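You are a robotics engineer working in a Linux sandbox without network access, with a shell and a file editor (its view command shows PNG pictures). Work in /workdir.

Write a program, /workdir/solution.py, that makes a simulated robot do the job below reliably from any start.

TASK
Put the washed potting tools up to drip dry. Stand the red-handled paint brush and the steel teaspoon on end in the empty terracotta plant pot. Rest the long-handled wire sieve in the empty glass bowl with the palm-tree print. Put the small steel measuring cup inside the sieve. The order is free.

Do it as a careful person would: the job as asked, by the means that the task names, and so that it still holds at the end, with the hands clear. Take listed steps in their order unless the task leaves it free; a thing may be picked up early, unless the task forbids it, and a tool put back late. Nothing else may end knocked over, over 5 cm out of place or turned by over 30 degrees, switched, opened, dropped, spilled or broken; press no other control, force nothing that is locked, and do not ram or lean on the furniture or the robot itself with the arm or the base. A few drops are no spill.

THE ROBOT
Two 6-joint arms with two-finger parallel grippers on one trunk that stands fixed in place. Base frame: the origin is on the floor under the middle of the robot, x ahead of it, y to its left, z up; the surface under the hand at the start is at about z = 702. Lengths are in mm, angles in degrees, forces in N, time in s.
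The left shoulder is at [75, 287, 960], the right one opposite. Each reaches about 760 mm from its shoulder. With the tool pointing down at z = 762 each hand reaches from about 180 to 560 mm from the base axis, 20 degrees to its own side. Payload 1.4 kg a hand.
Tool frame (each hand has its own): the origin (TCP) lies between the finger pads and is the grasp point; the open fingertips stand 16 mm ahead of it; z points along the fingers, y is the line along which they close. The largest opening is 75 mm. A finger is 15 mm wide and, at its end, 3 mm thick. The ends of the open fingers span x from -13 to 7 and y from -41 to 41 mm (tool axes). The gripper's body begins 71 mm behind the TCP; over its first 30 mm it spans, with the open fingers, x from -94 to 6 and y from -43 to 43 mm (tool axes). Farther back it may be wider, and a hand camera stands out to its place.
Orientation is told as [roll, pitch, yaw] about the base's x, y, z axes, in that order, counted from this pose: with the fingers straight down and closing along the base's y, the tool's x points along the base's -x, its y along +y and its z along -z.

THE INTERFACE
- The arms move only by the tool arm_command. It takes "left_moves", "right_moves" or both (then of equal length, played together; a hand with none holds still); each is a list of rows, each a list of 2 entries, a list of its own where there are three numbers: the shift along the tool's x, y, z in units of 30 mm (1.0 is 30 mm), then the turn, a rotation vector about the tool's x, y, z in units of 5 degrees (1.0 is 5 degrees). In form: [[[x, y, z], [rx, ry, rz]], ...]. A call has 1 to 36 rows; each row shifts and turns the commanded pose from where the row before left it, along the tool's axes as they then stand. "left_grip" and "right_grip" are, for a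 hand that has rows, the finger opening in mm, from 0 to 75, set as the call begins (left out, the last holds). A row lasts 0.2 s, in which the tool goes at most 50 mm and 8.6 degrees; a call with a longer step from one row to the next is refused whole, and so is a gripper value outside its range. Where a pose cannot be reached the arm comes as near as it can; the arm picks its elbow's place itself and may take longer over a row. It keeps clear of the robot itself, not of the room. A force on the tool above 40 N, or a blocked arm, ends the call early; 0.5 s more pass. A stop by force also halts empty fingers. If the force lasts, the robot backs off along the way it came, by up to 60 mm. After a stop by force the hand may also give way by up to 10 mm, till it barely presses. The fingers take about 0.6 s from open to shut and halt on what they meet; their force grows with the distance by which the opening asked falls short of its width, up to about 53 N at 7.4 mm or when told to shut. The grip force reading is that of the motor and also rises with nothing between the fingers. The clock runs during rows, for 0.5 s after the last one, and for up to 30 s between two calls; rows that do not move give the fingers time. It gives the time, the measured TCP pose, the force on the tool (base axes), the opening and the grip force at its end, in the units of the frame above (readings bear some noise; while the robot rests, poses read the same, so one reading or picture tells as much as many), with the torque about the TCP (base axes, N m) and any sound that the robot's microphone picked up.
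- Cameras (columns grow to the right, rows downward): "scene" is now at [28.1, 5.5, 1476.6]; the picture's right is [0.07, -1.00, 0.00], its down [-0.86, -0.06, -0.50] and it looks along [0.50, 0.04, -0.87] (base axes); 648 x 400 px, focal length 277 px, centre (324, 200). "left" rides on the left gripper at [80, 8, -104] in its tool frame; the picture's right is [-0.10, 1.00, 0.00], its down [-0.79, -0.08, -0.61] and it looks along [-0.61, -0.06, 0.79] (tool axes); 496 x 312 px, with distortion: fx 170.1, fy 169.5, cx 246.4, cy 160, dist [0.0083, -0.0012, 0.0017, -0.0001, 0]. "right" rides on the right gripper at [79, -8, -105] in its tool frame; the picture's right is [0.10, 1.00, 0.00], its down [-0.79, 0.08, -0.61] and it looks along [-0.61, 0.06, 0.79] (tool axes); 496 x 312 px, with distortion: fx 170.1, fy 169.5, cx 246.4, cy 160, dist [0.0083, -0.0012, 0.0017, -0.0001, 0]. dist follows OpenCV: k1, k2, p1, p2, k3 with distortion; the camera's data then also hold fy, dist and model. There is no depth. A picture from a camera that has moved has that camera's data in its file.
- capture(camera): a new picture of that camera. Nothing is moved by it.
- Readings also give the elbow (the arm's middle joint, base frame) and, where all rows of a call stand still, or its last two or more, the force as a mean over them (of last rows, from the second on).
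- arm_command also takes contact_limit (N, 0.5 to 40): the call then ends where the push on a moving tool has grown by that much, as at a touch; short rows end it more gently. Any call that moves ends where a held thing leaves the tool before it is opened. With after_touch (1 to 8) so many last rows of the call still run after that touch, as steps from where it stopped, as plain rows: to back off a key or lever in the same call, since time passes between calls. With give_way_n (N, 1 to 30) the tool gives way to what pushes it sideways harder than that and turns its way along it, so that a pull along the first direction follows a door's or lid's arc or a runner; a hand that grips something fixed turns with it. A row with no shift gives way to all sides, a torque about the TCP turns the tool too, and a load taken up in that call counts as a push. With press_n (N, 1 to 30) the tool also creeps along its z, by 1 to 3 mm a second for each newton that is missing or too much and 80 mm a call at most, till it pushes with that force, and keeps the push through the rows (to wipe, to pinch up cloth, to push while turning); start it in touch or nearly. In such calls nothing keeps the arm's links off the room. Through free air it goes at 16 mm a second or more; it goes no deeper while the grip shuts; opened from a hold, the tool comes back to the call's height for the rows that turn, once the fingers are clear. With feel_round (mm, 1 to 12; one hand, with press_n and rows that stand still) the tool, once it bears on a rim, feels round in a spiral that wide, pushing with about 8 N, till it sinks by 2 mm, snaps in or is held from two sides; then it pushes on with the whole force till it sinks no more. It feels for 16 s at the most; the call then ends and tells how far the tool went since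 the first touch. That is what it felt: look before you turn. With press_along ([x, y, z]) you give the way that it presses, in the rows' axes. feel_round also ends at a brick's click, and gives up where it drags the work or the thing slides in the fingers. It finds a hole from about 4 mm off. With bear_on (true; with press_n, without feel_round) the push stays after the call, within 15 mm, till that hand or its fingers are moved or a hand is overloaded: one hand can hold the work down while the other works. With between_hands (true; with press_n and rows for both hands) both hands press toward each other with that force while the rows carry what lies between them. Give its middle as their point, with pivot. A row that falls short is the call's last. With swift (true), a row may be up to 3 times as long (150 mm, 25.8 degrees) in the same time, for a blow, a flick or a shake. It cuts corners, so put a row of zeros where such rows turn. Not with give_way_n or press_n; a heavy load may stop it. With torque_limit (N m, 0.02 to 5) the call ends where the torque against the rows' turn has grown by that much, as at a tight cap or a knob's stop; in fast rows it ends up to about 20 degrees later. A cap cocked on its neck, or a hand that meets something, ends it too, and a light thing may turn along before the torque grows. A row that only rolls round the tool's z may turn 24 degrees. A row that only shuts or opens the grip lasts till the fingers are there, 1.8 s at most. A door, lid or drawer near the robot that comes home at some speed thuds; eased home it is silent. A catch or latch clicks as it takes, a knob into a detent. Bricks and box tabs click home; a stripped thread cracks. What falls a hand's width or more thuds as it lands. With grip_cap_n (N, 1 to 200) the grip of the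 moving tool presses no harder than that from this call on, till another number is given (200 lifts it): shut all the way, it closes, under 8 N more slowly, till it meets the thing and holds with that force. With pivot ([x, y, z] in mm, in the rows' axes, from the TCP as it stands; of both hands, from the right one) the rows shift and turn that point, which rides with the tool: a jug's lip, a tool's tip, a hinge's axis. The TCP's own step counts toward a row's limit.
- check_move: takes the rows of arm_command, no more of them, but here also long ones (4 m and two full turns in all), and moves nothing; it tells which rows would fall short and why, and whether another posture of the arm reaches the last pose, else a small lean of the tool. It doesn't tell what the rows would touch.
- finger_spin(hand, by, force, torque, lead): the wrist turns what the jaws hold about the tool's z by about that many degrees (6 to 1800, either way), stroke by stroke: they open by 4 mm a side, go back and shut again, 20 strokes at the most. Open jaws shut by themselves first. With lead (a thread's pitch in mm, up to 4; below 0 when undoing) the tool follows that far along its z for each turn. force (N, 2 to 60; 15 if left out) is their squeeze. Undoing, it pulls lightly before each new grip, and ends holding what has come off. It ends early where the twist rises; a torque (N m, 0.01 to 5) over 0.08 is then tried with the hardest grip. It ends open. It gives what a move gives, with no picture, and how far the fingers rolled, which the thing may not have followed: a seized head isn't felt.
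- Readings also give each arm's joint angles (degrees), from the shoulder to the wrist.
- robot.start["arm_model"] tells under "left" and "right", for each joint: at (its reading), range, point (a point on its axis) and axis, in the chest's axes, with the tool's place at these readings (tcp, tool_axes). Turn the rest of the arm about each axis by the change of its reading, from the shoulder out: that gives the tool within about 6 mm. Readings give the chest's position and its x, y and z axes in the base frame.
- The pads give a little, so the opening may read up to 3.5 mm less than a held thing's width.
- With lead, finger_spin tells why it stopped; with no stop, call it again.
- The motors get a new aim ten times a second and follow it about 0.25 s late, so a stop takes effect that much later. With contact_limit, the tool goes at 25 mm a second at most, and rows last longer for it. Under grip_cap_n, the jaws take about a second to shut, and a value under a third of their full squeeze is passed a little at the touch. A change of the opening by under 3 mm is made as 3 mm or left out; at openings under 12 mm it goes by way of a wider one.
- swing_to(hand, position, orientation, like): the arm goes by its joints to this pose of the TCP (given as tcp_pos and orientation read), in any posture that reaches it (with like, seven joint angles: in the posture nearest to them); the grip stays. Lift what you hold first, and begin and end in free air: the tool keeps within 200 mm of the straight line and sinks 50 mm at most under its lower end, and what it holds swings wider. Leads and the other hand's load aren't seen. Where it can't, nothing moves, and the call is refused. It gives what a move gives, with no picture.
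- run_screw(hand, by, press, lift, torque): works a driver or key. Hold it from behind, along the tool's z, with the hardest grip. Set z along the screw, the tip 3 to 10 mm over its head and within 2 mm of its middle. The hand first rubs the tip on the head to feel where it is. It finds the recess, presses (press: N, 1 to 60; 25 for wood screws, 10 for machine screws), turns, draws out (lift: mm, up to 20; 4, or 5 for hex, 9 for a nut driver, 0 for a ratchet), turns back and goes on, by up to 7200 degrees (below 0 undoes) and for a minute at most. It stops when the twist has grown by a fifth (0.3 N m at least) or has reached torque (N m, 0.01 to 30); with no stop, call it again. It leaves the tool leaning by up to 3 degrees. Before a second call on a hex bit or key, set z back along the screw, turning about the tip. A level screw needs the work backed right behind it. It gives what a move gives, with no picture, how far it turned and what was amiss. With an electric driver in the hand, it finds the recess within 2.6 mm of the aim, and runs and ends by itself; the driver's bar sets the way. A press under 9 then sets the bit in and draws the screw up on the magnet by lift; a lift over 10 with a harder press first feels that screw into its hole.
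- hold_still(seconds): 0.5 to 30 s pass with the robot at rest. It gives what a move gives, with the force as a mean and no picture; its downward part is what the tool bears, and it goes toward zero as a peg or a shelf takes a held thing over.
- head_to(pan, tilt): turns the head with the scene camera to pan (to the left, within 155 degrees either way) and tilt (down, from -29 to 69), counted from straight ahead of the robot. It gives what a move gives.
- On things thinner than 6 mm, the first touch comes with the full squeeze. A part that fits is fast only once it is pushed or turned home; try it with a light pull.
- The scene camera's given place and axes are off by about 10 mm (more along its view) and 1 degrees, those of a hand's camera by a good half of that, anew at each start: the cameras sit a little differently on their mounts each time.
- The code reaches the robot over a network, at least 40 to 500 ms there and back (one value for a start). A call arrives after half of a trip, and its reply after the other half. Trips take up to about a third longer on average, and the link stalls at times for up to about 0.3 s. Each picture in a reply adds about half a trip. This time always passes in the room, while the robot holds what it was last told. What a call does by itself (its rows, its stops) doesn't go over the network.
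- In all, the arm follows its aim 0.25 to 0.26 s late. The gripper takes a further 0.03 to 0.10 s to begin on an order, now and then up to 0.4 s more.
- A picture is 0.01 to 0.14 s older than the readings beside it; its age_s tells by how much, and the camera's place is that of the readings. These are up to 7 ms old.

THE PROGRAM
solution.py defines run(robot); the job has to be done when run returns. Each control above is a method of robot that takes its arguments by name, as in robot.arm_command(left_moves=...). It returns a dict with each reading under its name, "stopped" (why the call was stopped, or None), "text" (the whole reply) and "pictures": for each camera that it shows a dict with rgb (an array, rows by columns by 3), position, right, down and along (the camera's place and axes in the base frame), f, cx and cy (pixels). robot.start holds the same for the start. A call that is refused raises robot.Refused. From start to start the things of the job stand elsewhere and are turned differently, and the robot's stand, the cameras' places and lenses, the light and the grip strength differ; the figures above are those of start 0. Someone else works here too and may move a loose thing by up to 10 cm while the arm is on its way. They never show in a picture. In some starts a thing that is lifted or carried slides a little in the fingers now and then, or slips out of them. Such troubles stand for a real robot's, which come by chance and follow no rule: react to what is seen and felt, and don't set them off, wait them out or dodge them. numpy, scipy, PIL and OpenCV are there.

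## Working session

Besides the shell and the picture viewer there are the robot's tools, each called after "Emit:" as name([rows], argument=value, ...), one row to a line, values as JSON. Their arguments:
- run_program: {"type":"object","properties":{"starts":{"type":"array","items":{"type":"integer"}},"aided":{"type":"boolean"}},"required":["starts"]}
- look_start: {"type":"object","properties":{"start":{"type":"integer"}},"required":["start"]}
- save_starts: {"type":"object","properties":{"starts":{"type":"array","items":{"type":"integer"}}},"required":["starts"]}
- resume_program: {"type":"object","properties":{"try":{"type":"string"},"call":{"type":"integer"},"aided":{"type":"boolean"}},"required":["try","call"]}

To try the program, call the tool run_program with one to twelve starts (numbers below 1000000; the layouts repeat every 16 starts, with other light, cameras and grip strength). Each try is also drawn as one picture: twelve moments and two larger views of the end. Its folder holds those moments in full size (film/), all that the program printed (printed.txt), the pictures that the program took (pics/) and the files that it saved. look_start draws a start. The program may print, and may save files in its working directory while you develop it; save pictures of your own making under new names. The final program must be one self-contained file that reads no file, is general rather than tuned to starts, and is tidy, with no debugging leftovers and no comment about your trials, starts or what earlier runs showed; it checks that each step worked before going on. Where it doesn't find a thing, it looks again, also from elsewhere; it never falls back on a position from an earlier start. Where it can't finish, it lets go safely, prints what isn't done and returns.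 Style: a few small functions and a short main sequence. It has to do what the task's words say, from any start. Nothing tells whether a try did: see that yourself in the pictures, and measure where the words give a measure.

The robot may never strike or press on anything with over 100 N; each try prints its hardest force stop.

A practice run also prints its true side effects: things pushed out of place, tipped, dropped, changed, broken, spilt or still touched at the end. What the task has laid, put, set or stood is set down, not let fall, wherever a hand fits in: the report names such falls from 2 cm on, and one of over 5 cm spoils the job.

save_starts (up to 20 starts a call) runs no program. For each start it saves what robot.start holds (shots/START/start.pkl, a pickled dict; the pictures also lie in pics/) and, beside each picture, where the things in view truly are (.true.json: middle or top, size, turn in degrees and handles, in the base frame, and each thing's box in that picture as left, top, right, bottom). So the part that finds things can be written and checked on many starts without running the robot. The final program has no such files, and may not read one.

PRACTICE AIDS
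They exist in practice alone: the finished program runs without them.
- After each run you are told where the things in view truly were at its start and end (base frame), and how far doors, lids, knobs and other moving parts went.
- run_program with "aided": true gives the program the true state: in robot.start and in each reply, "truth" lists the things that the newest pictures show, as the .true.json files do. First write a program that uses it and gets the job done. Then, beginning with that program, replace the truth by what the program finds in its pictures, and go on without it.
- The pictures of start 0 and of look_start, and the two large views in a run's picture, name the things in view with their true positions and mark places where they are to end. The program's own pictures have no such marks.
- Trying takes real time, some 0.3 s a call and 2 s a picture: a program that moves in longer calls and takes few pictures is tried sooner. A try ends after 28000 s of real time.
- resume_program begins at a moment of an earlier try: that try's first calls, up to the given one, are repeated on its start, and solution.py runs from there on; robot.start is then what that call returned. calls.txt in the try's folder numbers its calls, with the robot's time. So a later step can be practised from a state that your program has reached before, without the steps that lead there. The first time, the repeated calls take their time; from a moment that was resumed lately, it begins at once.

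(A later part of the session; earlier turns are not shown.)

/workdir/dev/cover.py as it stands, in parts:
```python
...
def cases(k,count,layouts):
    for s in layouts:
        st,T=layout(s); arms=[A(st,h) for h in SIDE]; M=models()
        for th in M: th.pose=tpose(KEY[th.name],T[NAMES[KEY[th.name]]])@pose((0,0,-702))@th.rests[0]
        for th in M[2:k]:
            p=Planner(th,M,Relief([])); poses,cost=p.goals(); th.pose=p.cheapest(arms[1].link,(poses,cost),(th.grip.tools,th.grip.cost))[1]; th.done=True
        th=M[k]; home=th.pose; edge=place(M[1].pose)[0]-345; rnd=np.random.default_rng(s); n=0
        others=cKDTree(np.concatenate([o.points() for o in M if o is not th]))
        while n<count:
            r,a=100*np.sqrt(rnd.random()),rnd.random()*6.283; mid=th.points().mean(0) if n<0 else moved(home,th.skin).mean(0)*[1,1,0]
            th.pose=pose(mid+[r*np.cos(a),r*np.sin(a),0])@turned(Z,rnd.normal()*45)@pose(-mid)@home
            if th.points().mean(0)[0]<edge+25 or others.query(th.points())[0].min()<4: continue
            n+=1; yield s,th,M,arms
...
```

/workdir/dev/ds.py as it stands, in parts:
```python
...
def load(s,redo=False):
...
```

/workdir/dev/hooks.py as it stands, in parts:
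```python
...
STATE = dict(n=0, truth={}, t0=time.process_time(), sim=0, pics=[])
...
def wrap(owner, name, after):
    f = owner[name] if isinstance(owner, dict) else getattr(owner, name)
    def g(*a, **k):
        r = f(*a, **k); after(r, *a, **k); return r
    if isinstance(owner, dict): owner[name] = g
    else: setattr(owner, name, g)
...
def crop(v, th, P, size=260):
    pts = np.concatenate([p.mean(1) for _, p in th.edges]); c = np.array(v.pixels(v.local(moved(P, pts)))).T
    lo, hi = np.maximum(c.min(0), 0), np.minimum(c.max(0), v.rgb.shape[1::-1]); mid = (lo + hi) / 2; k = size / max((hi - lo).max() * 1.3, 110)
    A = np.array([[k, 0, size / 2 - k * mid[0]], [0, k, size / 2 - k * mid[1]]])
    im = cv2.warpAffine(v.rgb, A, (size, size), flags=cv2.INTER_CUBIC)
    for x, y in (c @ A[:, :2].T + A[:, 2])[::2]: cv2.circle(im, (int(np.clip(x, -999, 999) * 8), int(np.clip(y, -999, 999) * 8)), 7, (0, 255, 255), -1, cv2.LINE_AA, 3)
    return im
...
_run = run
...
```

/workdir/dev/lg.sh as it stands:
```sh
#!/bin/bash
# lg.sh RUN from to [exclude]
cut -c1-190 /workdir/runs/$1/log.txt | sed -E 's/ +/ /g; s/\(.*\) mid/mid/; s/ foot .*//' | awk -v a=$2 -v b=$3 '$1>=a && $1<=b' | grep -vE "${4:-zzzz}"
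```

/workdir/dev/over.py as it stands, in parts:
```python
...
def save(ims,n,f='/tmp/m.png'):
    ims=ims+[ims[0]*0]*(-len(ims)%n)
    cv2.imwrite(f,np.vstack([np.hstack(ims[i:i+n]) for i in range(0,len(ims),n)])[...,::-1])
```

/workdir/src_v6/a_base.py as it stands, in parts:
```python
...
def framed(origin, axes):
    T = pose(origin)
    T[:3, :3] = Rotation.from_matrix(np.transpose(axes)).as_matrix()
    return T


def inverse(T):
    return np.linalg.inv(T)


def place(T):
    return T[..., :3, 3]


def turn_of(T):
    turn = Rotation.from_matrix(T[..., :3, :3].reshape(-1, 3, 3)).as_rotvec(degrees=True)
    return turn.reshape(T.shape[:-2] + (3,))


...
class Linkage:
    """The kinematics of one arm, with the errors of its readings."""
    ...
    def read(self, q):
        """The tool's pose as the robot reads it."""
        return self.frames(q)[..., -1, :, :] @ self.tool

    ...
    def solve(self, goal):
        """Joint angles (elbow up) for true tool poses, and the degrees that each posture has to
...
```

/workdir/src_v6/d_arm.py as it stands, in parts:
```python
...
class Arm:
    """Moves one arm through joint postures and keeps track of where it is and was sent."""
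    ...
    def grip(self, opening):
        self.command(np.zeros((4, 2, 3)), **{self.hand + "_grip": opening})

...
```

```bash
cd /workdir; dev/lg.sh 028_start117 33 400 'level| \. lag' | cut -c1-230
```

```text
 33 86.5 plan teaspoon right cost 2.7 grasp x-26 tilt 20 cant -0 cam +1 q [21. 70. 59. 45. 74. 96.] -> [ 10. 50. 89. -14. 125. 21.] [ 657.1 -296.8 777.9]
 34 120.8 grip 29 -> 29.4 0.2 F [ 1.5 -1.7 1. ] 
 37 127.5 nudge teaspoon q0.45 mid [508.4 -11.3 709. ] yaw 103 tilt 0 TRUE d[0.2 1. 0. ] yaw 103.0 tilt 0
 37 127.5 shift teaspoon 2
 41 133.8 lowered [1.8 0.3 2. ] [-0.2 0.1 -0.2]
 42 135.6 grip 0 -> 0.0 39.5 F [-6. -2.1 2.7] w0.0 in tool [ 26.2 -62.6 20.1]
 44 135.6 nudge teaspoon q-0.00 mid [508.4 -11.3 709. ] yaw 103 tilt 0 TRUE d[60.1 9.9 0. ] yaw 107.0 tilt 13
 44 135.6 !! missing teaspoon -0.00/1.15
 44 135.6 !! shift teaspoon inf
 45 138.1 grip 29 -> 29.0 0.1 F [6.1 1.9 0.6] 
 48 147.7 !! missing teaspoon 0.00/1.00
 56 169.7 table teaspoon q0.37 mid [448.4 -21.8 709. ] yaw 109 tilt 0 TRUE d[ 0.1 -0.6 0. ] yaw 107.0 tilt 13
 56 169.7 plan teaspoon right cost 6.4 grasp x-26 tilt 20 cant -0 cam +1 q [22. 61. 78. 37. 74. 90.] -> [ 10. 50. 89. -14. 125. 21.] [ 657.1 -296.8 777.9]
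 57 173.9 grip 29 -> 29.0 0.1 F [ 2.8 -2.2 1.7] 
 60 180.5 nudge teaspoon q0.38 mid [446.9 -20. 709. ] yaw 109 tilt 0 TRUE d[-1.3 1.3 0. ] yaw 107.0 tilt 13
 60 180.5 shift teaspoon 3
 64 186.8 lowered [-2.3 -0.2 2.3] [0.5 0.2 0.3]
 65 188.5 grip 0 -> 6.2 56.5 F [-0.3 -0.2 1.6] w6.2 in tool [20.4 1. 18. ]
 67 188.5 nudge teaspoon q0.38 mid [447.5 -19.3 709. ] yaw 108 tilt 0 TRUE d[-2.8 2. 0. ] yaw 106.0 tilt 13
 67 188.5 shift teaspoon 2
 70 191.7 hand teaspoon q0.50 mid [443.7 -24.2 776.7] yaw 107 tilt 3 TRUE d[-0.6 -0.9 0.7] yaw 106.0 tilt 12
 70 191.7 hold change [-2.4 -2.3 -0.4] r[-3.8 -0.4 -0.2]
 70 191.7 nudge plant pot q0.00 mid [ 634.8 -283.9 763.9] yaw -0 tilt 0 TRUE d[-0.5 0.4 4.9] yaw -172.0 tilt 0
 70 191.7 shift plant pot 0
 74 202.4 hand teaspoon q0.23 mid [ 647.8 -287.2 933.7] yaw 141 tilt 73 TRUE d[ 1.6 -4. -1.3] yaw 148.0 tilt 77
 74 202.4 hold change [ 0.3 -1.3 -0.7] r[-2.8 3.6 2.2]
 74 202.4 nudge plant pot q0.20 mid [ 635.3 -284.2 763.9] yaw -0 tilt 0 TRUE d[0.1 0.1 4.9] yaw -172.0 tilt 0
 74 202.4 shift plant pot 1
 74 202.4 aim True [-0.3 0.9 0.3] r[-15.3 0.8 -3. ] at [ 656.4 -297.5 778.3] spare 57.2
 77 206.4 hand teaspoon q0.21 mid [ 646.5 -294. 835.5] yaw 145 tilt 79 TRUE d[-1.7 -3.7 1.5] yaw 144.0 tilt 82
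 77 206.4 hold change [-1.1 1.3 -1.5] r[ 0.9 -0.7 -1.4]
 77 206.4 nudge plant pot q0.15 mid [ 634.3 -285.2 763.9] yaw -0 tilt 0 TRUE d[-1. -0.9 4.9] yaw -172.0 tilt 0
 77 206.4 shift plant pot 1
 77 206.4 aim True [ -4.3 -13.4 0.6] r[-14.1 -2.4 8.8] at [ 660. -285.2 783.9] spare 57.9
 80 210.2 hand teaspoon q0.23 mid [ 645.1 -283.5 830.2] yaw -176 tilt 71 TRUE d[-4.2 -3.3 1.2] yaw -178.0 tilt 79
 80 210.2 hold change [ 0.5 1.3 -1. ] r[ 0.1 5.9 -1.8]
 80 210.2 nudge plant pot q0.17 mid [ 634.1 -286.4 763.9] yaw -0 tilt 0 TRUE d[-1.2 -2.1 4.9] yaw -172.0 tilt 0
 80 210.2 shift plant pot 1
 80 210.2 aim True [ 3. 1.2 -0.4] r[ 0. -6. -0.] at [ 659.8 -286.4 780.9] spare 58.2
 85 219.5 lowered [-1.4 0. -2.1] [-0. 0.4 0.2]
 87 221.6 grip 29 -> 29.2 0.0 F [-2.6 0.6 2.3] 
 90 229.9 !! missing teaspoon -0.02/1.00
 98 249.1 table plant pot q0.21 mid [ 634.7 -288.4 763.9] yaw 2 tilt 0 TRUE d[-0.6 -4.2 4.9] yaw -172.0 tilt 0
 98 249.1 table teaspoon q0.18 mid [ 737. -310.7 709. ] yaw 168 tilt 0 TRUE d[ 69.8 -27.5 -66. ] yaw 176.0 tilt 71
 98 249.1 vessel teaspoon q0.25 mid [ 679.2 -285. 789. ] yaw -179 tilt 76 TRUE d[12. -1.7 14. ] yaw 176.0 tilt 71
 98 249.1 plan sieve left cost inf grasp x130 tilt 49 cant -8 cam -1 q [ 3. 41. 111. -20. 79. -2.] -> [22. 83. 22. 23. 95. 20.] [652.2 -3.1 728.4]
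 98 249.1 plan sieve left cost 6.5 grasp x131 tilt 20 cant 0 cam -1 q [ 6. 57. 66. 38. 88. 1.] -> [-14. 31. 114. 31. 103. 86.] [424.2 246.5 702.3]
 99 253.5 grip 49 -> 49.0 0.1 F [0.6 1.2 1. ] 
102 259.0 nudge sieve q0.25 mid [490.8 248. 738.3] yaw -5 tilt 5 TRUE d[-2.5 -1.7 -9.7] yaw -5.0 tilt 0
102 259.0 shift sieve 1
106 266.0 lowered [-2.9 0.1 -2.7] [-0.1 0.8 0. ]
107 267.7 grip 0 -> 25.5 56.8 F [-1.7 0.3 2.2] w25.5 in tool [68.4 1. 1.9]
109 267.7 nudge sieve q0.26 mid [491. 247.7 738.4] yaw -5 tilt 5 TRUE d[-2.3 -1.1 -9.6] yaw -5.0 tilt 1
109 267.7 shift sieve 2
112 271.2 hand sieve q0.28 mid [486.8 248.5 775.1] yaw -5 tilt 6 TRUE d[-1.5 -1.2 -7.9] yaw -5.0 tilt 1
112 271.2 hold change [-0.3 -0.3 0. ] r[ 0.3 0.1 -0. ]
112 271.2 nudge glass bowl q0.24 mid [655.9 4.4 746.5] yaw 3 tilt 0 TRUE d[-3.4 -0.3 4.5] yaw -90.0 tilt 0
112 271.2 shift glass bowl 0
116 281.6 hand sieve q0.34 mid [408. 310.8 762.2] yaw 99 tilt 6 TRUE d[ 0.8 -4. -8.8] yaw 99.0 tilt 3
116 281.6 hold change [1.1 0.4 0.3] r[1.3 1.1 0. ]
116 281.6 nudge glass bowl q0.39 mid [655.5 4.4 746.5] yaw 3 tilt 0 TRUE d[-3.8 -0.3 4.5] yaw -90.0 tilt 0
116 281.6 shift glass bowl 0
116 281.6 aim False [ 0.1 -1.1 0. ] r[-0. -0. 0.] at [425.3 246.8 702.3] spare 30.2
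121 289.0 lowered [ 0.1 -0. 1.5] [-0.1 -0.1 -0.2]
123 291.0 grip 49 -> 48.5 0.1 F [ 0.4 -1.3 1.7] 
126 297.3 !! missing sieve 0.02/1.00
134 315.8 table sieve q0.24 mid [419.5 327.2 726.8] yaw 102 tilt 17 TRUE d[ 6.3 -4.6 -14.2] yaw 101.0 tilt 15
134 315.8 plan sieve left cost 2.2 grasp x139 tilt -10 cant 0 cam +1 q [ -24. 38. 112. 30. 61. -103.] -> [26. 66. 43. 55. 87. -1.] [659.3 2.5 728.1]
135 319.4 grip 49 -> 48.5 0.1 F [2.3 1.7 0.6] 
138 326.1 nudge sieve q0.27 mid [416. 328.1 727.9] yaw 102 tilt 15 TRUE d[ 2.7 -3.7 -13.1] yaw 101.0 tilt 15
138 326.1 shift sieve 6
142 332.7 lowered [-0.2 -0.3 -0.4] [-0.1 0.1 0.1]
143 334.4 grip 0 -> 25.5 56.7 F [-0.5 -0.4 1.5] w25.5 in tool [-69. -1.1 35.6]
145 334.4 nudge sieve q0.36 mid [417.2 328. 726.5] yaw 102 tilt 17 TRUE d[ 4. -3.7 -14.5] yaw 101.0 tilt 15
145 334.4 shift sieve 7
148 337.2 hand sieve q0.36 mid [407.6 325.8 770.9] yaw 103 tilt 19 TRUE d[ 0.3 -3.9 -10.1] yaw 101.0 tilt 16
148 337.2 hold change [-0.5 0. -1.1] r[ 4.8 -1.4 -0.6]
148 337.2 nudge glass bowl q0.36 mid [655.4 4.4 746.5] yaw 3 tilt 0 TRUE d[-3.8 -0.3 4.5] yaw -90.0 tilt 0
148 337.2 shift glass bowl 0
151 345.8 hand sieve q0.29 mid [583.6 38.2 850.9] yaw 152 tilt 7 TRUE d[ 7.4 -6.5 -8.1] yaw 152.0 tilt 4
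151 345.8 hold change [4.5 0.8 5. ] r[ 3.3 -1.4 0.2]
151 345.8 nudge glass bowl q0.25 mid [653.2 6.9 746.5] yaw 3 tilt 0 TRUE d[-6. 2.1 4.5] yaw -90.0 tilt 0
151 345.8 shift glass bowl 3
151 345.8 aim True [-5.5 -1.2 3.6] r[-0. 6. -0.] at [664.5 1.1 732. ] spare 15.3
156 353.9 lowered [ 1.4 -1.5 5.9] [-0.1 -0.7 -0. ]
158 355.9 grip 49 -> 49.5 0.1 F [ 0.2 0.3 -1.3] 
161 365.0 !! missing sieve -0.02/1.00
169 386.6 table glass bowl q0.19 mid [655.9 4.2 746.5] yaw -0 tilt 0 TRUE d[-3.4 -0.6 4.5] yaw -90.0 tilt 0
169 386.6 table sieve q0.15 mid [605.3 35.8 744.8] yaw 156 tilt 3 TRUE d[ 1. 5. -29.2] yaw 155.0 tilt 2
169 386.6 vessel sieve q0.23 mid [607.7 34.6 762.5] yaw 155 tilt 8 TRUE d[ 3.5 3.9 -11.5] yaw 155.0 tilt 2
169 386.6 plan measuring cup right cost 2.5 grasp x113 tilt -30 cant 0 cam +1 q [ 34. 38. 109. 15. 67. -60.] -> [29. 63. 48. 44. 94. 1.] [652.1 1.8 740.5]
170 390.9 grip 43 -> 43.2 0.1 F [ 0.6 -0.4 0.1] 
173 398.4 nudge measuring cup q0.35 mid [377.8 20.6 728. ] yaw -85 tilt 0 TRUE d[-0.5 -1.1 0. ] yaw -86.0 tilt 0
173 398.4 shift measuring cup 1
177 404.9 lowered [-2.7 -1. -2.3] [-0.5 0.1 0.1]
178 406.6 grip 0 -> 19.6 56.9 F [-2.3 -1. 1.3] w19.6 in tool [-49.2 -2.6 57.5]
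180 406.6 nudge measuring cup q0.29 mid [377.5 21. 728. ] yaw -85 tilt 0 TRUE d[-0.8 -0.7 0. ] yaw -87.0 tilt 0
180 406.6 shift measuring cup 1
183 409.2 hand measuring cup q0.34 mid [371.8 16.4 768.5] yaw -86 tilt 3 TRUE d[ 1.5 -0.4 1.5] yaw -87.0 tilt 2
183 409.2 hold change [0.6 0.4 0.2] r[ 4. -1.4 -1.3]
183 409.2 nudge sieve q0.17 mid [607.4 33.6 762.1] yaw 156 tilt 9 TRUE d[ 3.1 2.9 -11.9] yaw 155.0 tilt 2
183 409.2 shift sieve 3
186 417.8 hand measuring cup q0.08 mid [604.7 -16.8 869.1] yaw -154 tilt 8 TRUE d[11.5 -0.6 1.1] yaw -154.0 tilt 10
186 417.8 hold change [-0.1 0.1 -0. ] r[-0.5 -0.5 0.1]
186 417.8 nudge sieve q0.19 mid [603.4 35.9 764.7] yaw 156 tilt 9 TRUE d[-0.9 5.2 -9.3] yaw 155.0 tilt 2
186 417.8 shift sieve 11
186 417.8 aim True [ 2.3 -4.7 -0.3] r[-2.6 0.3 1.5] at [648. 5.1 740.6] spare 13.9
191 426.3 lowered [1.3 0.1 6. ] [-0.1 -0.3 -0. ]
193 428.4 grip 43 -> 43.5 0.1 F [-4.4 -1.2 -0.9] 
196 437.7 !! missing measuring cup 0.03/1.00
196 437.7 !! missing teaspoon 0.11/1.00
204 459.5 table glass bowl q0.15 mid [655.7 2.7 746.5] yaw 6 tilt 0 TRUE d[-3.5 -2. 4.5] yaw -90.0 tilt 0
204 459.5 table sieve q0.12 mid [630.5 37.2 732.4] yaw 153 tilt 13 TRUE d[ 26.3 5.5 -41.6] yaw 155.0 tilt 2
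204 459.5 vessel sieve q0.21 mid [606.1 31. 763.9] yaw 154 tilt 9 TRUE d[ 1.9 -0.8 -10.1] yaw 155.0 tilt 2
204 459.5 table measuring cup q0.06 mid [657.9 -34.7 728. ] yaw -4 tilt 0 TRUE d[ 48.7 -19.4 -44. ] yaw -147.0 tilt 10
204 459.5 vessel measuring cup q0.17 mid [608.9 -19.8 774.2] yaw -148 tilt 11 TRUE d[-0.3 -4.5 2.2] yaw -147.0 tilt 10
212 482.9 table plant pot q0.21 mid [ 635.2 -289. 763.9] yaw -6 tilt 0 TRUE d[-0. -4.7 4.9] yaw -172.0 tilt 0
212 482.9 table teaspoon q0.17 mid [ 733.8 -309.4 709. ] yaw 167 tilt 0 TRUE d[ 66.6 -26.1 -66. ] yaw 176.0 tilt 71
212 482.9 vessel teaspoon q0.24 mid [ 667.2 -285.7 775.4] yaw -177 tilt 121 TRUE d[-0. -2.4 0.4] yaw 176.0 tilt 71
212 482.9 plan brush right cost 1.3 grasp x-32 tilt 0 cant 0 cam +1 q [ 25. 50. 95. 32. 94. -55.] -> [ -3. 46. 103. -46. 80. 4.] [ 668.9 -297.3 820.7]
213 487.6 grip 53 -> 53.6 0.1 F [ 0.5 -0.2 -1. ] 
216 494.3 nudge brush q0.51 mid [ 421.2 -208.5 710.5] yaw -102 tilt 0 TRUE d[-1.1 1.8 0.5] yaw -103.0 tilt 0
216 494.3 shift brush 1
220 500.8 lowered [-0.1 -0.5 0. ] [-0.1 0. -0.2]
221 502.5 grip 0 -> 22.3 56.9 F [-1.4 -1.1 1.2] w22.3 in tool [33.5 0.1 8. ]
223 502.5 nudge brush q0.45 mid [ 420.8 -209.5 710.5] yaw -102 tilt 0 TRUE d[-0.4 0.7 0.5] yaw -102.0 tilt 0
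223 502.5 shift brush 1
226 505.2 hand brush q0.48 mid [ 413.7 -211.8 748.6] yaw -101 tilt 3 TRUE d[-1.6 1.5 -1.4] yaw -102.0 tilt 1
226 505.2 hold change [-1. 3. 2.5] r[ 4.1 -1. -1.2]
226 505.2 nudge plant pot q0.08 mid [ 631.7 -286. 763.9] yaw -6 tilt 0 TRUE d[-3.6 -1.8 4.9] yaw -172.0 tilt 0
226 505.2 shift plant pot 0
230 517.9 hand brush q0.49 mid [ 656.2 -298.1 989.3] yaw 157 tilt 71 TRUE d[ 3. -1.8 0.3] yaw 160.0 tilt 72
230 517.9 hold change [ 2.3 -1.2 -1. ] r[1.8 1. 2.9]
230 517.9 nudge plant pot q0.21 mid [ 635. -284.2 763.9] yaw -6 tilt 0 TRUE d[-0.2 0. 4.9] yaw -172.0 tilt 0
230 517.9 shift plant pot 5
230 517.9 aim True [ 0.6 -4.6 -0.6] r[0. 0. 0.] at [ 668.7 -292.6 820.7] spare 40.8
235 528.1 lowered [ 0. 0.1 -0.3] [-0. -0.1 -0.3]
237 530.3 grip 53 -> 53.4 0.1 F [ 1.3 -0.2 1.5] 
240 538.5 !! missing brush 0.02/1.00
240 538.5 !! missing teaspoon 0.07/1.00
248 557.8 table plant pot q0.24 mid [ 634.5 -287.3 763.9] yaw -7 tilt 0 TRUE d[-0.8 -3. 4.9] yaw -172.0 tilt 0
248 557.8 table teaspoon q0.08 mid [ 818.9 -240.8 709. ] yaw -144 tilt 0 TRUE d[153.7 39.5 -66. ] yaw -175.0 tilt 70
248 557.8 vessel teaspoon q0.15 mid [ 666.8 -286.5 773.5] yaw -172 tilt 121 TRUE d[ 1.6 -6.2 -1.5] yaw -175.0 tilt 70
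248 557.8 table brush q0.08 mid [ 791.1 -309.6 710.5] yaw -179 tilt 0 TRUE d[123.8 -42.3 -98.5] yaw -156.0 tilt 60
248 557.8 vessel brush q0.24 mid [ 662.9 -268.4 813.1] yaw -158 tilt 58 TRUE d[-4.3 -1.1 4.1] yaw -156.0 tilt 60
248 557.8 end brush [678.0, -272.0, 809.0] tilt 60 [707.0, 910.0]
248 557.8 end plant pot [646.0, -289.0, 759.0] tilt 0 [702.0, 817.0]
248 557.8 end teaspoon [676.0, -285.0, 775.0] tilt 70 [705.0, 844.0]
248 557.8 end measuring cup [620.0, -20.0, 772.0] tilt 10 [731.0, 813.0]
248 557.8 end sieve [615.0, 27.0, 774.0] tilt 2 [722.0, 826.0]
248 557.8 end glass bowl [670.0, 0.0, 742.0] tilt 0 [702.0, 783.0]
248 557.8 cpu 68
```

```bash
cd /workdir/dev && head -20 ds.py | cut -c1-160; sed -i 's/r,a=100\*np.sqrt(rnd.random()),rnd.random()\*6.283/r,a=40+60*rnd.random(),rnd.random()*6.283/; s/rnd.normal()\*45)/rnd.normal()*15)/' cover.py && time python cover3.py 2 10
```

```text
import pickle, sys, os, time, glob
def build(parts=('a_base','b_cam','c_things','d_arm','e_plan')):
    src=''
    for p in parts:
        f='/workdir/src/%s.py'%p
        if os.path.exists(f): exec(compile(open(f).read(),f,'exec'),G)
G={}
build()
globals().update({k:v for k,v in G.items() if not k.startswith('__')})
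NAMES={'brush':'paint brush','pot':'clay plant pot','spoon':'teaspoon','cup':'measuring cup','sieve':'sieve','bowl':'medium palm-print bowl'}
def mkview(d):
    v=View.__new__(View); v.__dict__.update(d)
    if 'open' in d:
        v.cues=cues(v.rgb,9 if v.hand else 5); v.focal=v.focal.tolist(); v.centre=v.centre.tolist(); v.dist=v.dist.tolist()[:4]
        for c in v.cues.values(): c[v.open==0]=np.nan
    return v
def raw(s):
    f=glob.glob('/workdir/runs/00[45]_start%d/log.pkl'%s)[0]
    out,start=pickle.load(open(f,'rb'))
    return [mkview(d) for d,_ in out],[t for _,t in out],start
 1 [515. -71.] yaw   90 bowl 59 pot 213  c16 32.1  c24 33.1  c32 34.1  c40 35.1  b16 32.3
 2 [451.  83.] yaw   83 bowl 77 pot 243  c16 32.1  c24 33.1  c32 34.1  c40 35.1  b16 32.2
 2 [430.  54.] yaw   98 bowl 90 pot 217  c16 32.1  c24 33.1  c32 34.1  c40 7.7  b16 7.0
 4 [491.  -9.] yaw  105 bowl 80 pot 202  c16 32.2  c24 33.1  c32 34.1  c40 35.1  b16 32.2
 4 [492.  21.] yaw   98 bowl 81 pot 232  c16 32.2  c24 33.1  c32 34.1  c40 35.1  b16 6.9
 5 [584. -28.] yaw  106 bowl 90 pot 269  c16 5.5  c24 6.3  c32 5.3  c40 5.8  b16 32.6
 5 [593.  13.] yaw   92 bowl 78 pot 307  c16 32.8  c24 33.4  c32 34.2  c40 35.2  b16 32.7
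 5 [601. -16.] yaw  102 bowl 71 pot 276  c16 32.7  c24 33.3  c32 34.2  c40 35.2  b16 32.9
 7 [530. -43.] yaw   99 bowl 91 pot 252  c16 32.2  c24 33.2  c32 34.1  c40 35.1  b16 6.9
 7 [543.  -1.] yaw   75 bowl 91 pot 295  c16 32.3  c24 33.2  c32 34.2  c40 35.1  b16 4.9
 8 [580. -21.] yaw   79 bowl 93 pot 212  c16 3.8  c24 4.3  c32 4.7  c40 5.3  b16 32.5
 9 [488. -26.] yaw   76 bowl 86 pot 166  c16 5.6  c24 4.3  c32 4.4  c40 5.1  b16 32.2
 9 [498.  13.] yaw  117 bowl 73 pot 203  c16 32.2  c24 33.2  c32 34.2  c40 35.2  b16 5.4
 9 [489. -29.] yaw   94 bowl 86 pot 163  c16 32.1  c24 33.1  c32 5.7  c40 5.5  b16 32.2
10 [530. -67.] yaw  -75 bowl 112 pot 163  c16 5.5  c24 4.2  c32 5.0  c40 5.9  b16 32.2
10 [531. -86.] yaw  -94 bowl 123 pot 144  c16 7.4  c24 4.5  c32 4.9  c40 5.3  b16 7.0
10 [527. -26.] yaw  -97 bowl 96 pot 204  c16 32.3  c24 33.2  c32 34.1  c40 8.6  b16 32.2
12 [436.  47.] yaw   65 bowl 96 pot 253  c16 5.4  c24 4.8  c32 5.0  c40 5.8  b16 32.2
13 [557.  39.] yaw -110 bowl 74 pot 307  c16 7.0  c24 6.5  c32 6.6  c40 6.9  b16 32.4
14 [495.  30.] yaw  -75 bowl 78 pot 155  c16 32.2  c24 33.1  c32 7.5  c40 7.7  b16 32.2
15 [438.  -6.] yaw  -87 bowl 82 pot 238  c16 32.1  c24 8.0  c32 6.7  c40 6.9  b16 32.1
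15 [437.  -5.] yaw  -80 bowl 83 pot 239  c16 5.4  c24 5.7  c32 5.4  c40 5.9  b16 32.1
teaspoon 160 no pick 22 fixed {'c16': 8, 'c24': 9, 'c32': 11, 'c40': 13, 'b16': 6}
real	0m27.200s
user	0m24.386s
sys	0m2.872s
```

```bash
cd /workdir && python - <<'E'
from PIL import Image, ImageDraw
import json
d='runs/027_start117/pics/'
names=['150_right','157_right','160_right','163_right','166_right','169_right','178_right','181_right']
W=Image.new('RGB',(480*4,560*2))
for i,n in enumerate(names):
    im=Image.open(d+n+'.png').convert('RGB').crop((186,90,306,230)).resize((480,560),Image.LANCZOS)
    ImageDraw.Draw(im).text((4,4),n,fill=(255,255,0))
    W.paste(im,((i%4)*480,(i//4)*560))
    j=json.load(open(d+n+'.json')); print(n,{k:j[k] for k in ('position','along','right')})
W.save('dev/m117c.png')
print(j.keys())
E
sed -n 128,185p runs/027_start117/calls.txt | tr '\n' ';'
```

```text
150_right {'position': [395.2, -170.9, 857.2], 'along': [-0.0083, 0.9714, -0.2373], 'right': [-0.9616, -0.0728, -0.2645]}
157_right {'position': [395.8, -168.7, 792.0], 'along': [-0.0237, 0.9722, -0.2331], 'right': [-0.9622, -0.0854, -0.2587]}
160_right {'position': [390.1, -172.7, 834.8], 'along': [-0.0305, 0.9683, -0.2481], 'right': [-0.9678, -0.0907, -0.2348]}
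163_right {'position': [519.8, -182.9, 993.8], 'along': [0.4813, 0.7156, -0.5061], 'right': [-0.8762, 0.4078, -0.2568]}
166_right {'position': [529.9, -176.9, 943.6], 'along': [0.5974, 0.6301, -0.496], 'right': [-0.7988, 0.4125, -0.438]}
169_right {'position': [552.2, -157.3, 996.5], 'along': [0.5362, 0.5253, -0.6607], 'right': [-0.8013, 0.0708, -0.594]}
178_right {'position': [558.7, -177.8, 1009.9], 'along': [0.5745, 0.5296, -0.6241], 'right': [-0.7745, 0.105, -0.6239]}
181_right {'position': [583.3, -211.6, 990.3], 'along': [0.4038, 0.662, -0.6313], 'right': [-0.8651, 0.052, -0.4989]}
dict_keys(['position', 'right', 'down', 'along', 'f', 'cx', 'cy', 'fy', 'dist', 'model', 'age_s'])
128 308.5 s arm_command;129 315.9 s arm_command;130 316.1 s capture;131 316.4 s capture;132 318.7 s arm_command;133 320.0 s arm_command;134 321.1 s arm_command;135 322.3 s arm_command;136 323.9 s arm_command;137 324.2 s capture;138 324.6 s capture;139 327.0 s arm_command;140 327.2 s capture;141 327.5 s capture;142 334.3 s arm_command;143 334.5 s capture;144 334.9 s capture;145 337.8 s arm_command;146 338.0 s capture;147 338.3 s capture;148 342.1 s arm_command;149 342.3 s capture;150 342.6 s capture;151 345.4 s arm_command;152 347.7 s arm_command;153 349.1 s arm_command;154 350.4 s arm_command;155 351.8 s arm_command;156 352.1 s capture;157 354.6 s arm_command;158 354.8 s capture;159 355.1 s capture;160 357.9 s arm_command;161 358.1 s capture;162 358.4 s capture;163 361.1 s arm_command;164 363.4 s arm_command;165 364.9 s arm_command;166 366.0 s arm_command;167 367.4 s arm_command;168 367.6 s capture;169 369.4 s arm_command;170 371.7 s arm_command;171 378.8 s arm_command;172 379.0 s capture;173 385.9 s arm_command;174 386.1 s capture;175 389.7 s arm_command;176 389.9 s capture;177 393.6 s arm_command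;178 393.8 s capture;179 399.6 s arm_command;180 399.8 s capture;181 409.1 s arm_command;182 409.4 s capture;183 413.0 s arm_command;184 413.2 s capture;185 417.1 s arm_command;
```

View /workdir/dev/m117c.png

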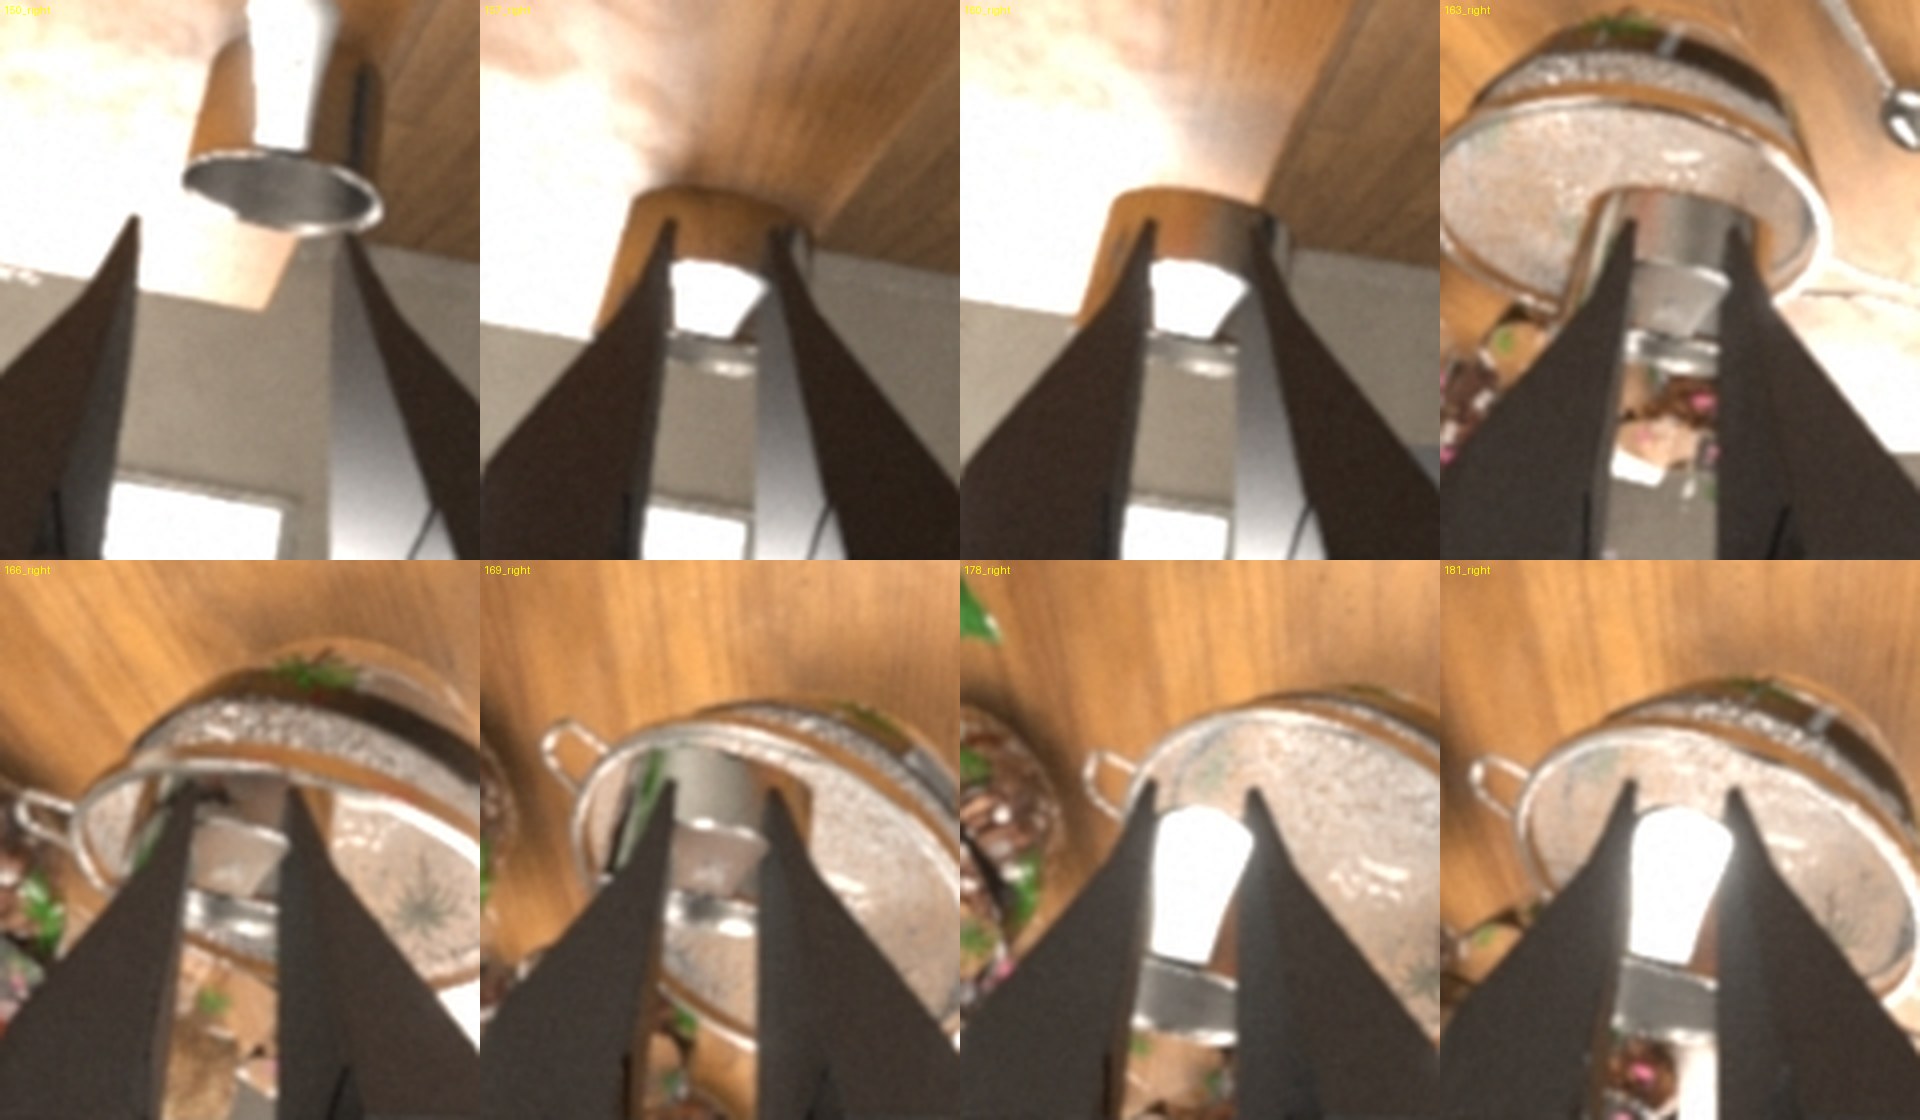

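```bash
cd /workdir && cat > dev/replay.py <<'E'
"""Replays the pictures of an unaided try through the program: replay.py RUN [empty grasps]"""
import sys,os,glob,json,pickle
from PIL import Image
RUN='/workdir/runs/'+sys.argv[1]; S=int(RUN.split('start')[-1]); EMPTY=list(map(int,sys.argv[2:]))
SRC=os.environ.get('SRC','src'); os.makedirs('/tmp/rp',exist_ok=True); os.chdir('/tmp/rp')
for f in sorted(glob.glob('/workdir/%s/[a-f]_*.py'%SRC))+['/workdir/dev/hooks.py']: exec(compile(open(f).read(),f,'exec'))
LOG=sys.stdout
PICS=[f[:-4] for f in sorted(glob.glob(RUN+'/pics/*.png')) if not os.path.basename(f).startswith('000')]
num=lambda p:int(os.path.basename(p)[:3]); cam=lambda p:p.split('_')[-1]
def pic(p): return {**json.load(open(p+'.json')),'rgb':np.array(Image.open(p+'.png').convert('RGB'))}
START=pickle.load(open('/workdir/shots/%d/start.pkl'%S,'rb'))
def campose(p): return framed(p['position'],[p[a] for a in ('right','down','along')])
ARMS={}
def sync(p):
    h=cam(p); arm=ARMS[h]; l=Linkage(START,h); q0=np.array(START[h+'_joint angles'])[Linkage.JOINTS]
    T=campose(pic(p))@inverse(campose(START['pictures'][h]))@l.read(q0)
    arm.q=least_squares(lambda q:np.r_[place(inverse(T)@l.read(q)),3*turn_of(inverse(T)@l.read(q))],l.solve(T)[0]).x
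class Fake:
    start=START; Refused=KeyError; grips=0
    def head_to(s,**k): pass
    def capture(s,camera):
        if not PICS or cam(PICS[0])!=camera: print('diverged at',PICS[:1],camera); sys.stdout.flush(); os._exit(0)
        p=PICS.pop(0); STATE['n']=num(p)
        if camera!='scene': sync(p)
        elif PICS and num(PICS[0])==num(p)+1 and cam(PICS[0])!='scene': sync(PICS[0])
        return {'pictures':{camera:pic(p)}}
def command(self,rows,**o):
    self.q=self.sent; STATE['last']={self.hand+'_wrist_force':[0,0,0],self.hand+'_grasp_force':0}
    for v in o.values():
        if v==0: Fake.grips+=1
        self.width=v or (0 if Fake.grips in EMPTY else np.mean(STATE['thing'].grip.widths))
Arm.command=command
wrap(Arm,'__init__',lambda r,a,*k:ARMS.update({a.hand:a}))
try: _run(Fake())
finally: pass
E
ls shots | tr '\n' ' '
```

```text
0 1 10 11 12 13 14 15 2 3 4 5 6 7 8 9 
```

Emit:
save_starts(starts=[100,101,102,103,104,105,106,107,108,109,110,111,112,113,114,115,116,117,118,119])

```text
shots/100: start.pkl, pics/000_scene.true.json, pics/000_right.true.json, pics/000_left.true.json
shots/101: start.pkl, pics/000_scene.true.json, pics/000_right.true.json, pics/000_left.true.json
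shots/102: start.pkl, pics/000_scene.true.json, pics/000_right.true.json, pics/000_left.true.json
shots/103: start.pkl, pics/000_scene.true.json, pics/000_right.true.json, pics/000_left.true.json
shots/104: start.pkl, pics/000_scene.true.json, pics/000_right.true.json, pics/000_left.true.json
shots/105: start.pkl, pics/000_scene.true.json, pics/000_right.true.json, pics/000_left.true.json
shots/106: start.pkl, pics/000_scene.true.json, pics/000_right.true.json, pics/000_left.true.json
shots/107: start.pkl, pics/000_scene.true.json, pics/000_right.true.json, pics/000_left.true.json
shots/108: start.pkl, pics/000_scene.true.json, pics/000_right.true.json, pics/000_left.true.json
shots/109: start.pkl, pics/000_scene.true.json, pics/000_right.true.json, pics/000_left.true.json
shots/110: start.pkl, pics/000_scene.true.json, pics/000_right.true.json, pics/000_left.true.json
shots/111: start.pkl, pics/000_scene.true.json, pics/000_right.true.json, pics/000_left.true.json
shots/112: start.pkl, pics/000_scene.true.json, pics/000_right.true.json, pics/000_left.true.json
shots/113: start.pkl, pics/000_scene.true.json, pics/000_right.true.json, pics/000_left.true.json
shots/114: start.pkl, pics/000_scene.true.json, pics/000_right.true.json, pics/000_left.true.json
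shots/115: start.pkl, pics/000_scene.true.json, pics/000_right.true.json, pics/000_left.true.json
shots/116: start.pkl, pics/000_scene.true.json, pics/000_right.true.json, pics/000_left.true.json
shots/117: start.pkl, pics/000_scene.true.json, pics/000_right.true.json, pics/000_left.true.json
shots/118: start.pkl, pics/000_scene.true.json, pics/000_right.true.json, pics/000_left.true.json
shots/119: start.pkl, pics/000_scene.true.json, pics/000_right.true.json, pics/000_left.true.json
```

```bash
cd /workdir && time python dev/replay.py 027_start117 1 2>&1 | grep -v 'level\|lowered\|grip' | cut -c1-200
```

```text
 41   0.0 cal [488  41 125 113 256 162 198 127 249 217 334 173 109] [ 0.7 -0.2  1.1  2.5  2.4  1.2  5.5  2.7 -1.2] [-1.5  0.1  1.5  1.8 -3.6  1.1  5.2  0.7  0.8]
 41   0.0 table plant pot q0.22 (0.18/1.00 0.00/0.00 0.33/0.17 0.00/0.00) mid [ 634.1 -284.1  763.9] yaw 4 tilt 0
 41   0.0 table glass bowl q0.39 (0.40/1.00 0.00/0.00 0.39/0.51 0.00/0.00) mid [655.5   3.9 746.5] yaw 2 tilt 0
 41   0.0 table teaspoon q0.31 (0.32/1.00 0.16/1.00 0.25/1.00 0.00/0.00) mid [507.3 -12.7 709. ] yaw 103 tilt 0
 41   0.0 table sieve q0.15 (0.15/1.00 0.25/0.98 0.21/0.83 0.29/0.94) mid [489.8 247.6 738.1] yaw -5 tilt 5
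 41   0.0 table measuring cup q0.39 (0.28/1.00 0.27/0.86 0.66/0.23 0.00/0.00) mid [378.4  19.8 728. ] yaw -85 tilt 0
 41   0.0 table brush q0.50 (0.40/1.00 0.21/0.65 0.00/0.00 0.00/0.00) mid [ 422.3 -208.1  710.5] yaw -102 tilt 0
 42   0.0 plan teaspoon right cost 2.7 grasp x-26 tilt 20 cant -0 cam +1 q [21. 70. 59. 45. 74. 96.] -> [ 11.  53.  82.  -4. 134.  32.] [ 653.5 -300.9  777.9]
 47   0.0 nudge teaspoon q0.45 (0.34/1.00 0.55/1.00) mid [508.1 -12.  709. ] yaw 103 tilt 0
 47   0.0 shift teaspoon 2
 55   0.0 nudge teaspoon q-0.00 (0.00/0.56 -0.01/0.59) mid [508.1 -11.9 709. ] yaw 103 tilt 0
 55   0.0 !! shift teaspoon 56
A step failed: the fingers did not take the teaspoon properly
 70   0.0 table teaspoon q0.35 (0.30/1.00 0.41/1.00 0.32/1.00 0.35/1.00) mid [555.3  10.6 709. ] yaw 106 tilt 0
 70   0.0 plan teaspoon left cost inf grasp x-40 tilt 49 cant -8 cam -1 q [ 40.  89.  23.  87. 120. 117.] -> [ 54. 112.  23. -87. 128. -38.] [ 664.9 -281.8  774.1]
 70   0.0 plan teaspoon left cost inf grasp x-40 tilt 49 cant -8 cam -1 q [ 40.  89.  23.  87. 120. 117.] -> [ 37.  56. 100. -27. 108.  23.] [555.8   8.7 702. ]
 70   0.0 plan teaspoon left cost inf grasp x-74 tilt 49 cant -8 cam -1 q [ 42.  89.  23.  87. 119. 117.] -> [ 39.  52. 108. -31. 110.  25.] [555.8   8.7 702. ]
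 70   0.0 plan teaspoon left cost inf grasp x35 tilt 49 cant -8 cam -1 q [ 36.  89.  23.  87. 122. 117.] -> [ 31.  65.  79. -15. 104.  20.] [555.8   8.7 702. ]
 70   0.0 plan sieve left cost inf grasp x130 tilt 49 cant -8 cam -1 q [  4.  41. 111. -20.  79.  -2.] -> [22. 83. 23. 23. 95. 19.] [651.5  -3.5 728.4]
 70   0.0 plan sieve left cost 12.5 grasp x131 tilt 20 cant 0 cam -1 q [ 6. 57. 66. 38. 88.  1.] -> [-14.  31. 114.  31. 103.  86.] [423.9 246.3 702.3]
 75   0.0 nudge sieve q0.24 (0.18/0.73 0.31/0.73) mid [490.4 247.7 738.1] yaw -5 tilt 5
 75   0.0 shift sieve 1
 82   0.0 nudge sieve q0.29 (0.28/0.38 0.31/0.36) mid [490.5 247.1 738.4] yaw -5 tilt 5
 82   0.0 shift sieve 2
 85   0.0 hand sieve q0.29 (0.23/0.37 0.35/0.35) mid [487.2 248.6 776.6] yaw -5 tilt 6
 85   0.0     hold change [ 0.1 -0.1 -0.1] r[-0.6  0.   0.1]
 85   0.0 nudge glass bowl q0.26 (0.38/1.00 0.15/1.00) mid [657.1   4.8 746.5] yaw 2 tilt 0
 85   0.0 shift glass bowl 2
 90   0.0 hand sieve q0.32 (0.21/0.55 0.47/0.39) mid [409.1 312.1 762.1] yaw 99 tilt 6
 90   0.0     hold change [ 0.2 -0.6  0.9] r[1.7 1.2 0.4]
 90   0.0 nudge glass bowl q0.41 (0.41/1.00 0.00/0.00) mid [655.3   4.3 746.5] yaw 2 tilt 0
 90   0.0 shift glass bowl 2
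 90   0.0 aim False [-0.6 -0.8 -0.1] r[-0. -0.  0.] at [424.7 245.9 702.3] spare 30.2
100   0.0 !! missing sieve 0.03/1.00
109   0.0 table sieve q0.24 (0.21/1.00 0.20/0.44 0.38/0.95 0.16/0.86) mid [418.3 329.2 725.8] yaw 102 tilt 18
109   0.0 plan teaspoon left cost inf grasp x-40 tilt 49 cant -8 cam -1 q [ 40.  89.  23.  87. 120. 117.] -> [ 54. 112.  23. -87. 128. -38.] [ 664.9 -281.8  774.1]
109   0.0 plan teaspoon left cost inf grasp x-40 tilt 49 cant -8 cam -1 q [ 40.  89.  23.  87. 120. 117.] -> [ 37.  56. 100. -27. 108.  23.] [555.8   8.7 702. ]
109   0.0 plan teaspoon left cost inf grasp x-74 tilt 49 cant -8 cam -1 q [ 42.  89.  23.  87. 119. 117.] -> [ 39.  52. 108. -31. 110.  25.] [555.8   8.7 702. ]
109   0.0 plan teaspoon left cost inf grasp x35 tilt 49 cant -8 cam -1 q [ 36.  89.  23.  87. 122. 117.] -> [ 31.  65.  79. -15. 104.  20.] [555.8   8.7 702. ]
109   0.0 plan sieve left cost 8.2 grasp x139 tilt -20 cant 0 cam +1 q [ -29.   44.  104.   40.   51. -111.] -> [ 21.  55.  64.  36.  80. -21.] [658.5   1.4 728.1]
109   0.0 plan sieve left cost 11.8 grasp x132 tilt 0 cant 0 cam -1 q [-32.  45. 105.  32.  71.  69.] -> [-24.  26. 127.  24.  83.  95.] [437.4 251.1 702.3]
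114   0.0 nudge sieve q0.28 (0.18/0.88 0.41/0.69) mid [415.2 329.4 727.1] yaw 103 tilt 17
114   0.0 shift sieve 7
121   0.0 nudge sieve q0.37 (0.25/0.50 0.51/0.42) mid [416.9 328.4 726.3] yaw 103 tilt 17
121   0.0 shift sieve 4
124   0.0 hand sieve q0.39 (0.24/0.54 0.63/0.35) mid [410.  326.  769.9] yaw 103 tilt 18
124   0.0     hold change [-2.4 -0.1 -0.7] r[ 0.9 -0.7  0.9]
124   0.0 nudge glass bowl q0.35 (0.40/1.00 0.23/0.38) mid [655.6   4.4 746.5] yaw 2 tilt 0
124   0.0 shift glass bowl 0
127   0.0 hand sieve q0.34 (0.25/0.66 0.50/0.36) mid [603.9  52.8 868.4] yaw 136 tilt 3
127   0.0     hold change [ 2.9 -0.3  0.1] r[-2.1 -0.3  1. ]
127   0.0 nudge glass bowl q0.41 (0.59/0.42 0.00/0.00) mid [653.7   5.5 746.5] yaw 2 tilt 0
127   0.0 shift glass bowl 2
127   0.0 aim True [2.  0.2 0.1] r[ 0. -0. -0.] at [656.9   2.5 728.1] spare 29.0
146   0.0 table glass bowl q0.19 (0.11/1.00 0.19/0.89 0.29/0.66 0.19/0.92) mid [657.9   8.2 746.5] yaw -0 tilt 0
146   0.0 table teaspoon q0.33 (0.29/1.00 0.32/1.00 0.37/1.00 0.34/1.00) mid [555.6  13.1 709. ] yaw 106 tilt 0
146   0.0 table sieve q0.12 (0.13/1.00 0.05/0.96 0.24/0.89 0.06/0.95) mid [627.3  50.5 747.5] yaw 142 tilt 5
146   0.0 vessel sieve q0.23 (0.16/1.00 0.28/0.91 0.24/0.83 0.24/0.94) mid [614.4  44.7 766.5] yaw 138 tilt 5
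146   0.0 plan teaspoon left cost inf grasp x-40 tilt 49 cant -8 cam -1 q [ 40.  89.  23.  87. 120. 117.] -> [ 54. 112.  23. -87. 128. -38.] [ 664.9 -281.8  774.1]
146   0.0 plan teaspoon left cost inf grasp x-40 tilt 49 cant -8 cam -1 q [ 40.  89.  23.  87. 120. 117.] -> [ 36.  56. 101. -27. 108.  23.] [556.2  11.2 702. ]
146   0.0 plan teaspoon left cost inf grasp x-74 tilt 49 cant -8 cam -1 q [ 41.  89.  23.  87. 119. 117.] -> [ 39.  52. 109. -31. 110.  25.] [556.2  11.2 702. ]
146   0.0 plan teaspoon left cost inf grasp x35 tilt 49 cant -8 cam -1 q [ 36.  89.  23.  87. 122. 117.] -> [ 31.  65.  79. -16. 104.  20.] [556.2  11.2 702. ]
146   0.0 plan measuring cup right cost 4.3 grasp x113 tilt -50 cant 0 cam +1 q [ 26.  38. 118.  -2.  48. -62.] -> [ 21.  57.  56.  35.  78. -37.] [652.8 -15.8 747.9]
150   0.0 nudge measuring cup q0.30 (0.30/0.82 0.30/0.96) mid [377.1  20.  728. ] yaw -85 tilt 0
150   0.0 shift measuring cup 2
157   0.0 nudge measuring cup q0.25 (0.29/0.76 0.11/0.20) mid [382.2  22.  728. ] yaw -89 tilt 0
157   0.0 shift measuring cup 11
160   0.0 hand measuring cup q0.31 (0.34/0.74 0.15/0.16) mid [376.3  17.7 768. ] yaw -90 tilt 2
160   0.0     hold change [1.4 0.2 0.6] r[ 3.9 -1.6 -0.6]
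160   0.0 nudge sieve q0.12 (0.22/1.00 -0.00/0.76) mid [612.3  43.6 766.8] yaw 137 tilt 5
160   0.0 shift sieve 4
163   0.0 hand measuring cup q0.02 (0.01/0.50 0.05/0.16) mid [613.3 -46.9 869. ] yaw -124 tilt 17
163   0.0     hold change [-0.4 -0.1 -0.2] r[-0.3 -0.3 -0.1]
163   0.0 nudge sieve q0.11 (0.21/0.80 0.02/0.92) mid [613.   43.6 766.4] yaw 137 tilt 5
163   0.0 shift sieve 2
163   0.0 aim True [ 1.3 -0.7 -1. ] r[ 0.2  1.8 -0.6] at [651.4 -16.8 747.3] spare 11.6
diverged at ['/workdir/runs/027_start117/pics/166_right'] scene
real	0m51.496s
user	0m53.188s
sys	0m3.305s
```

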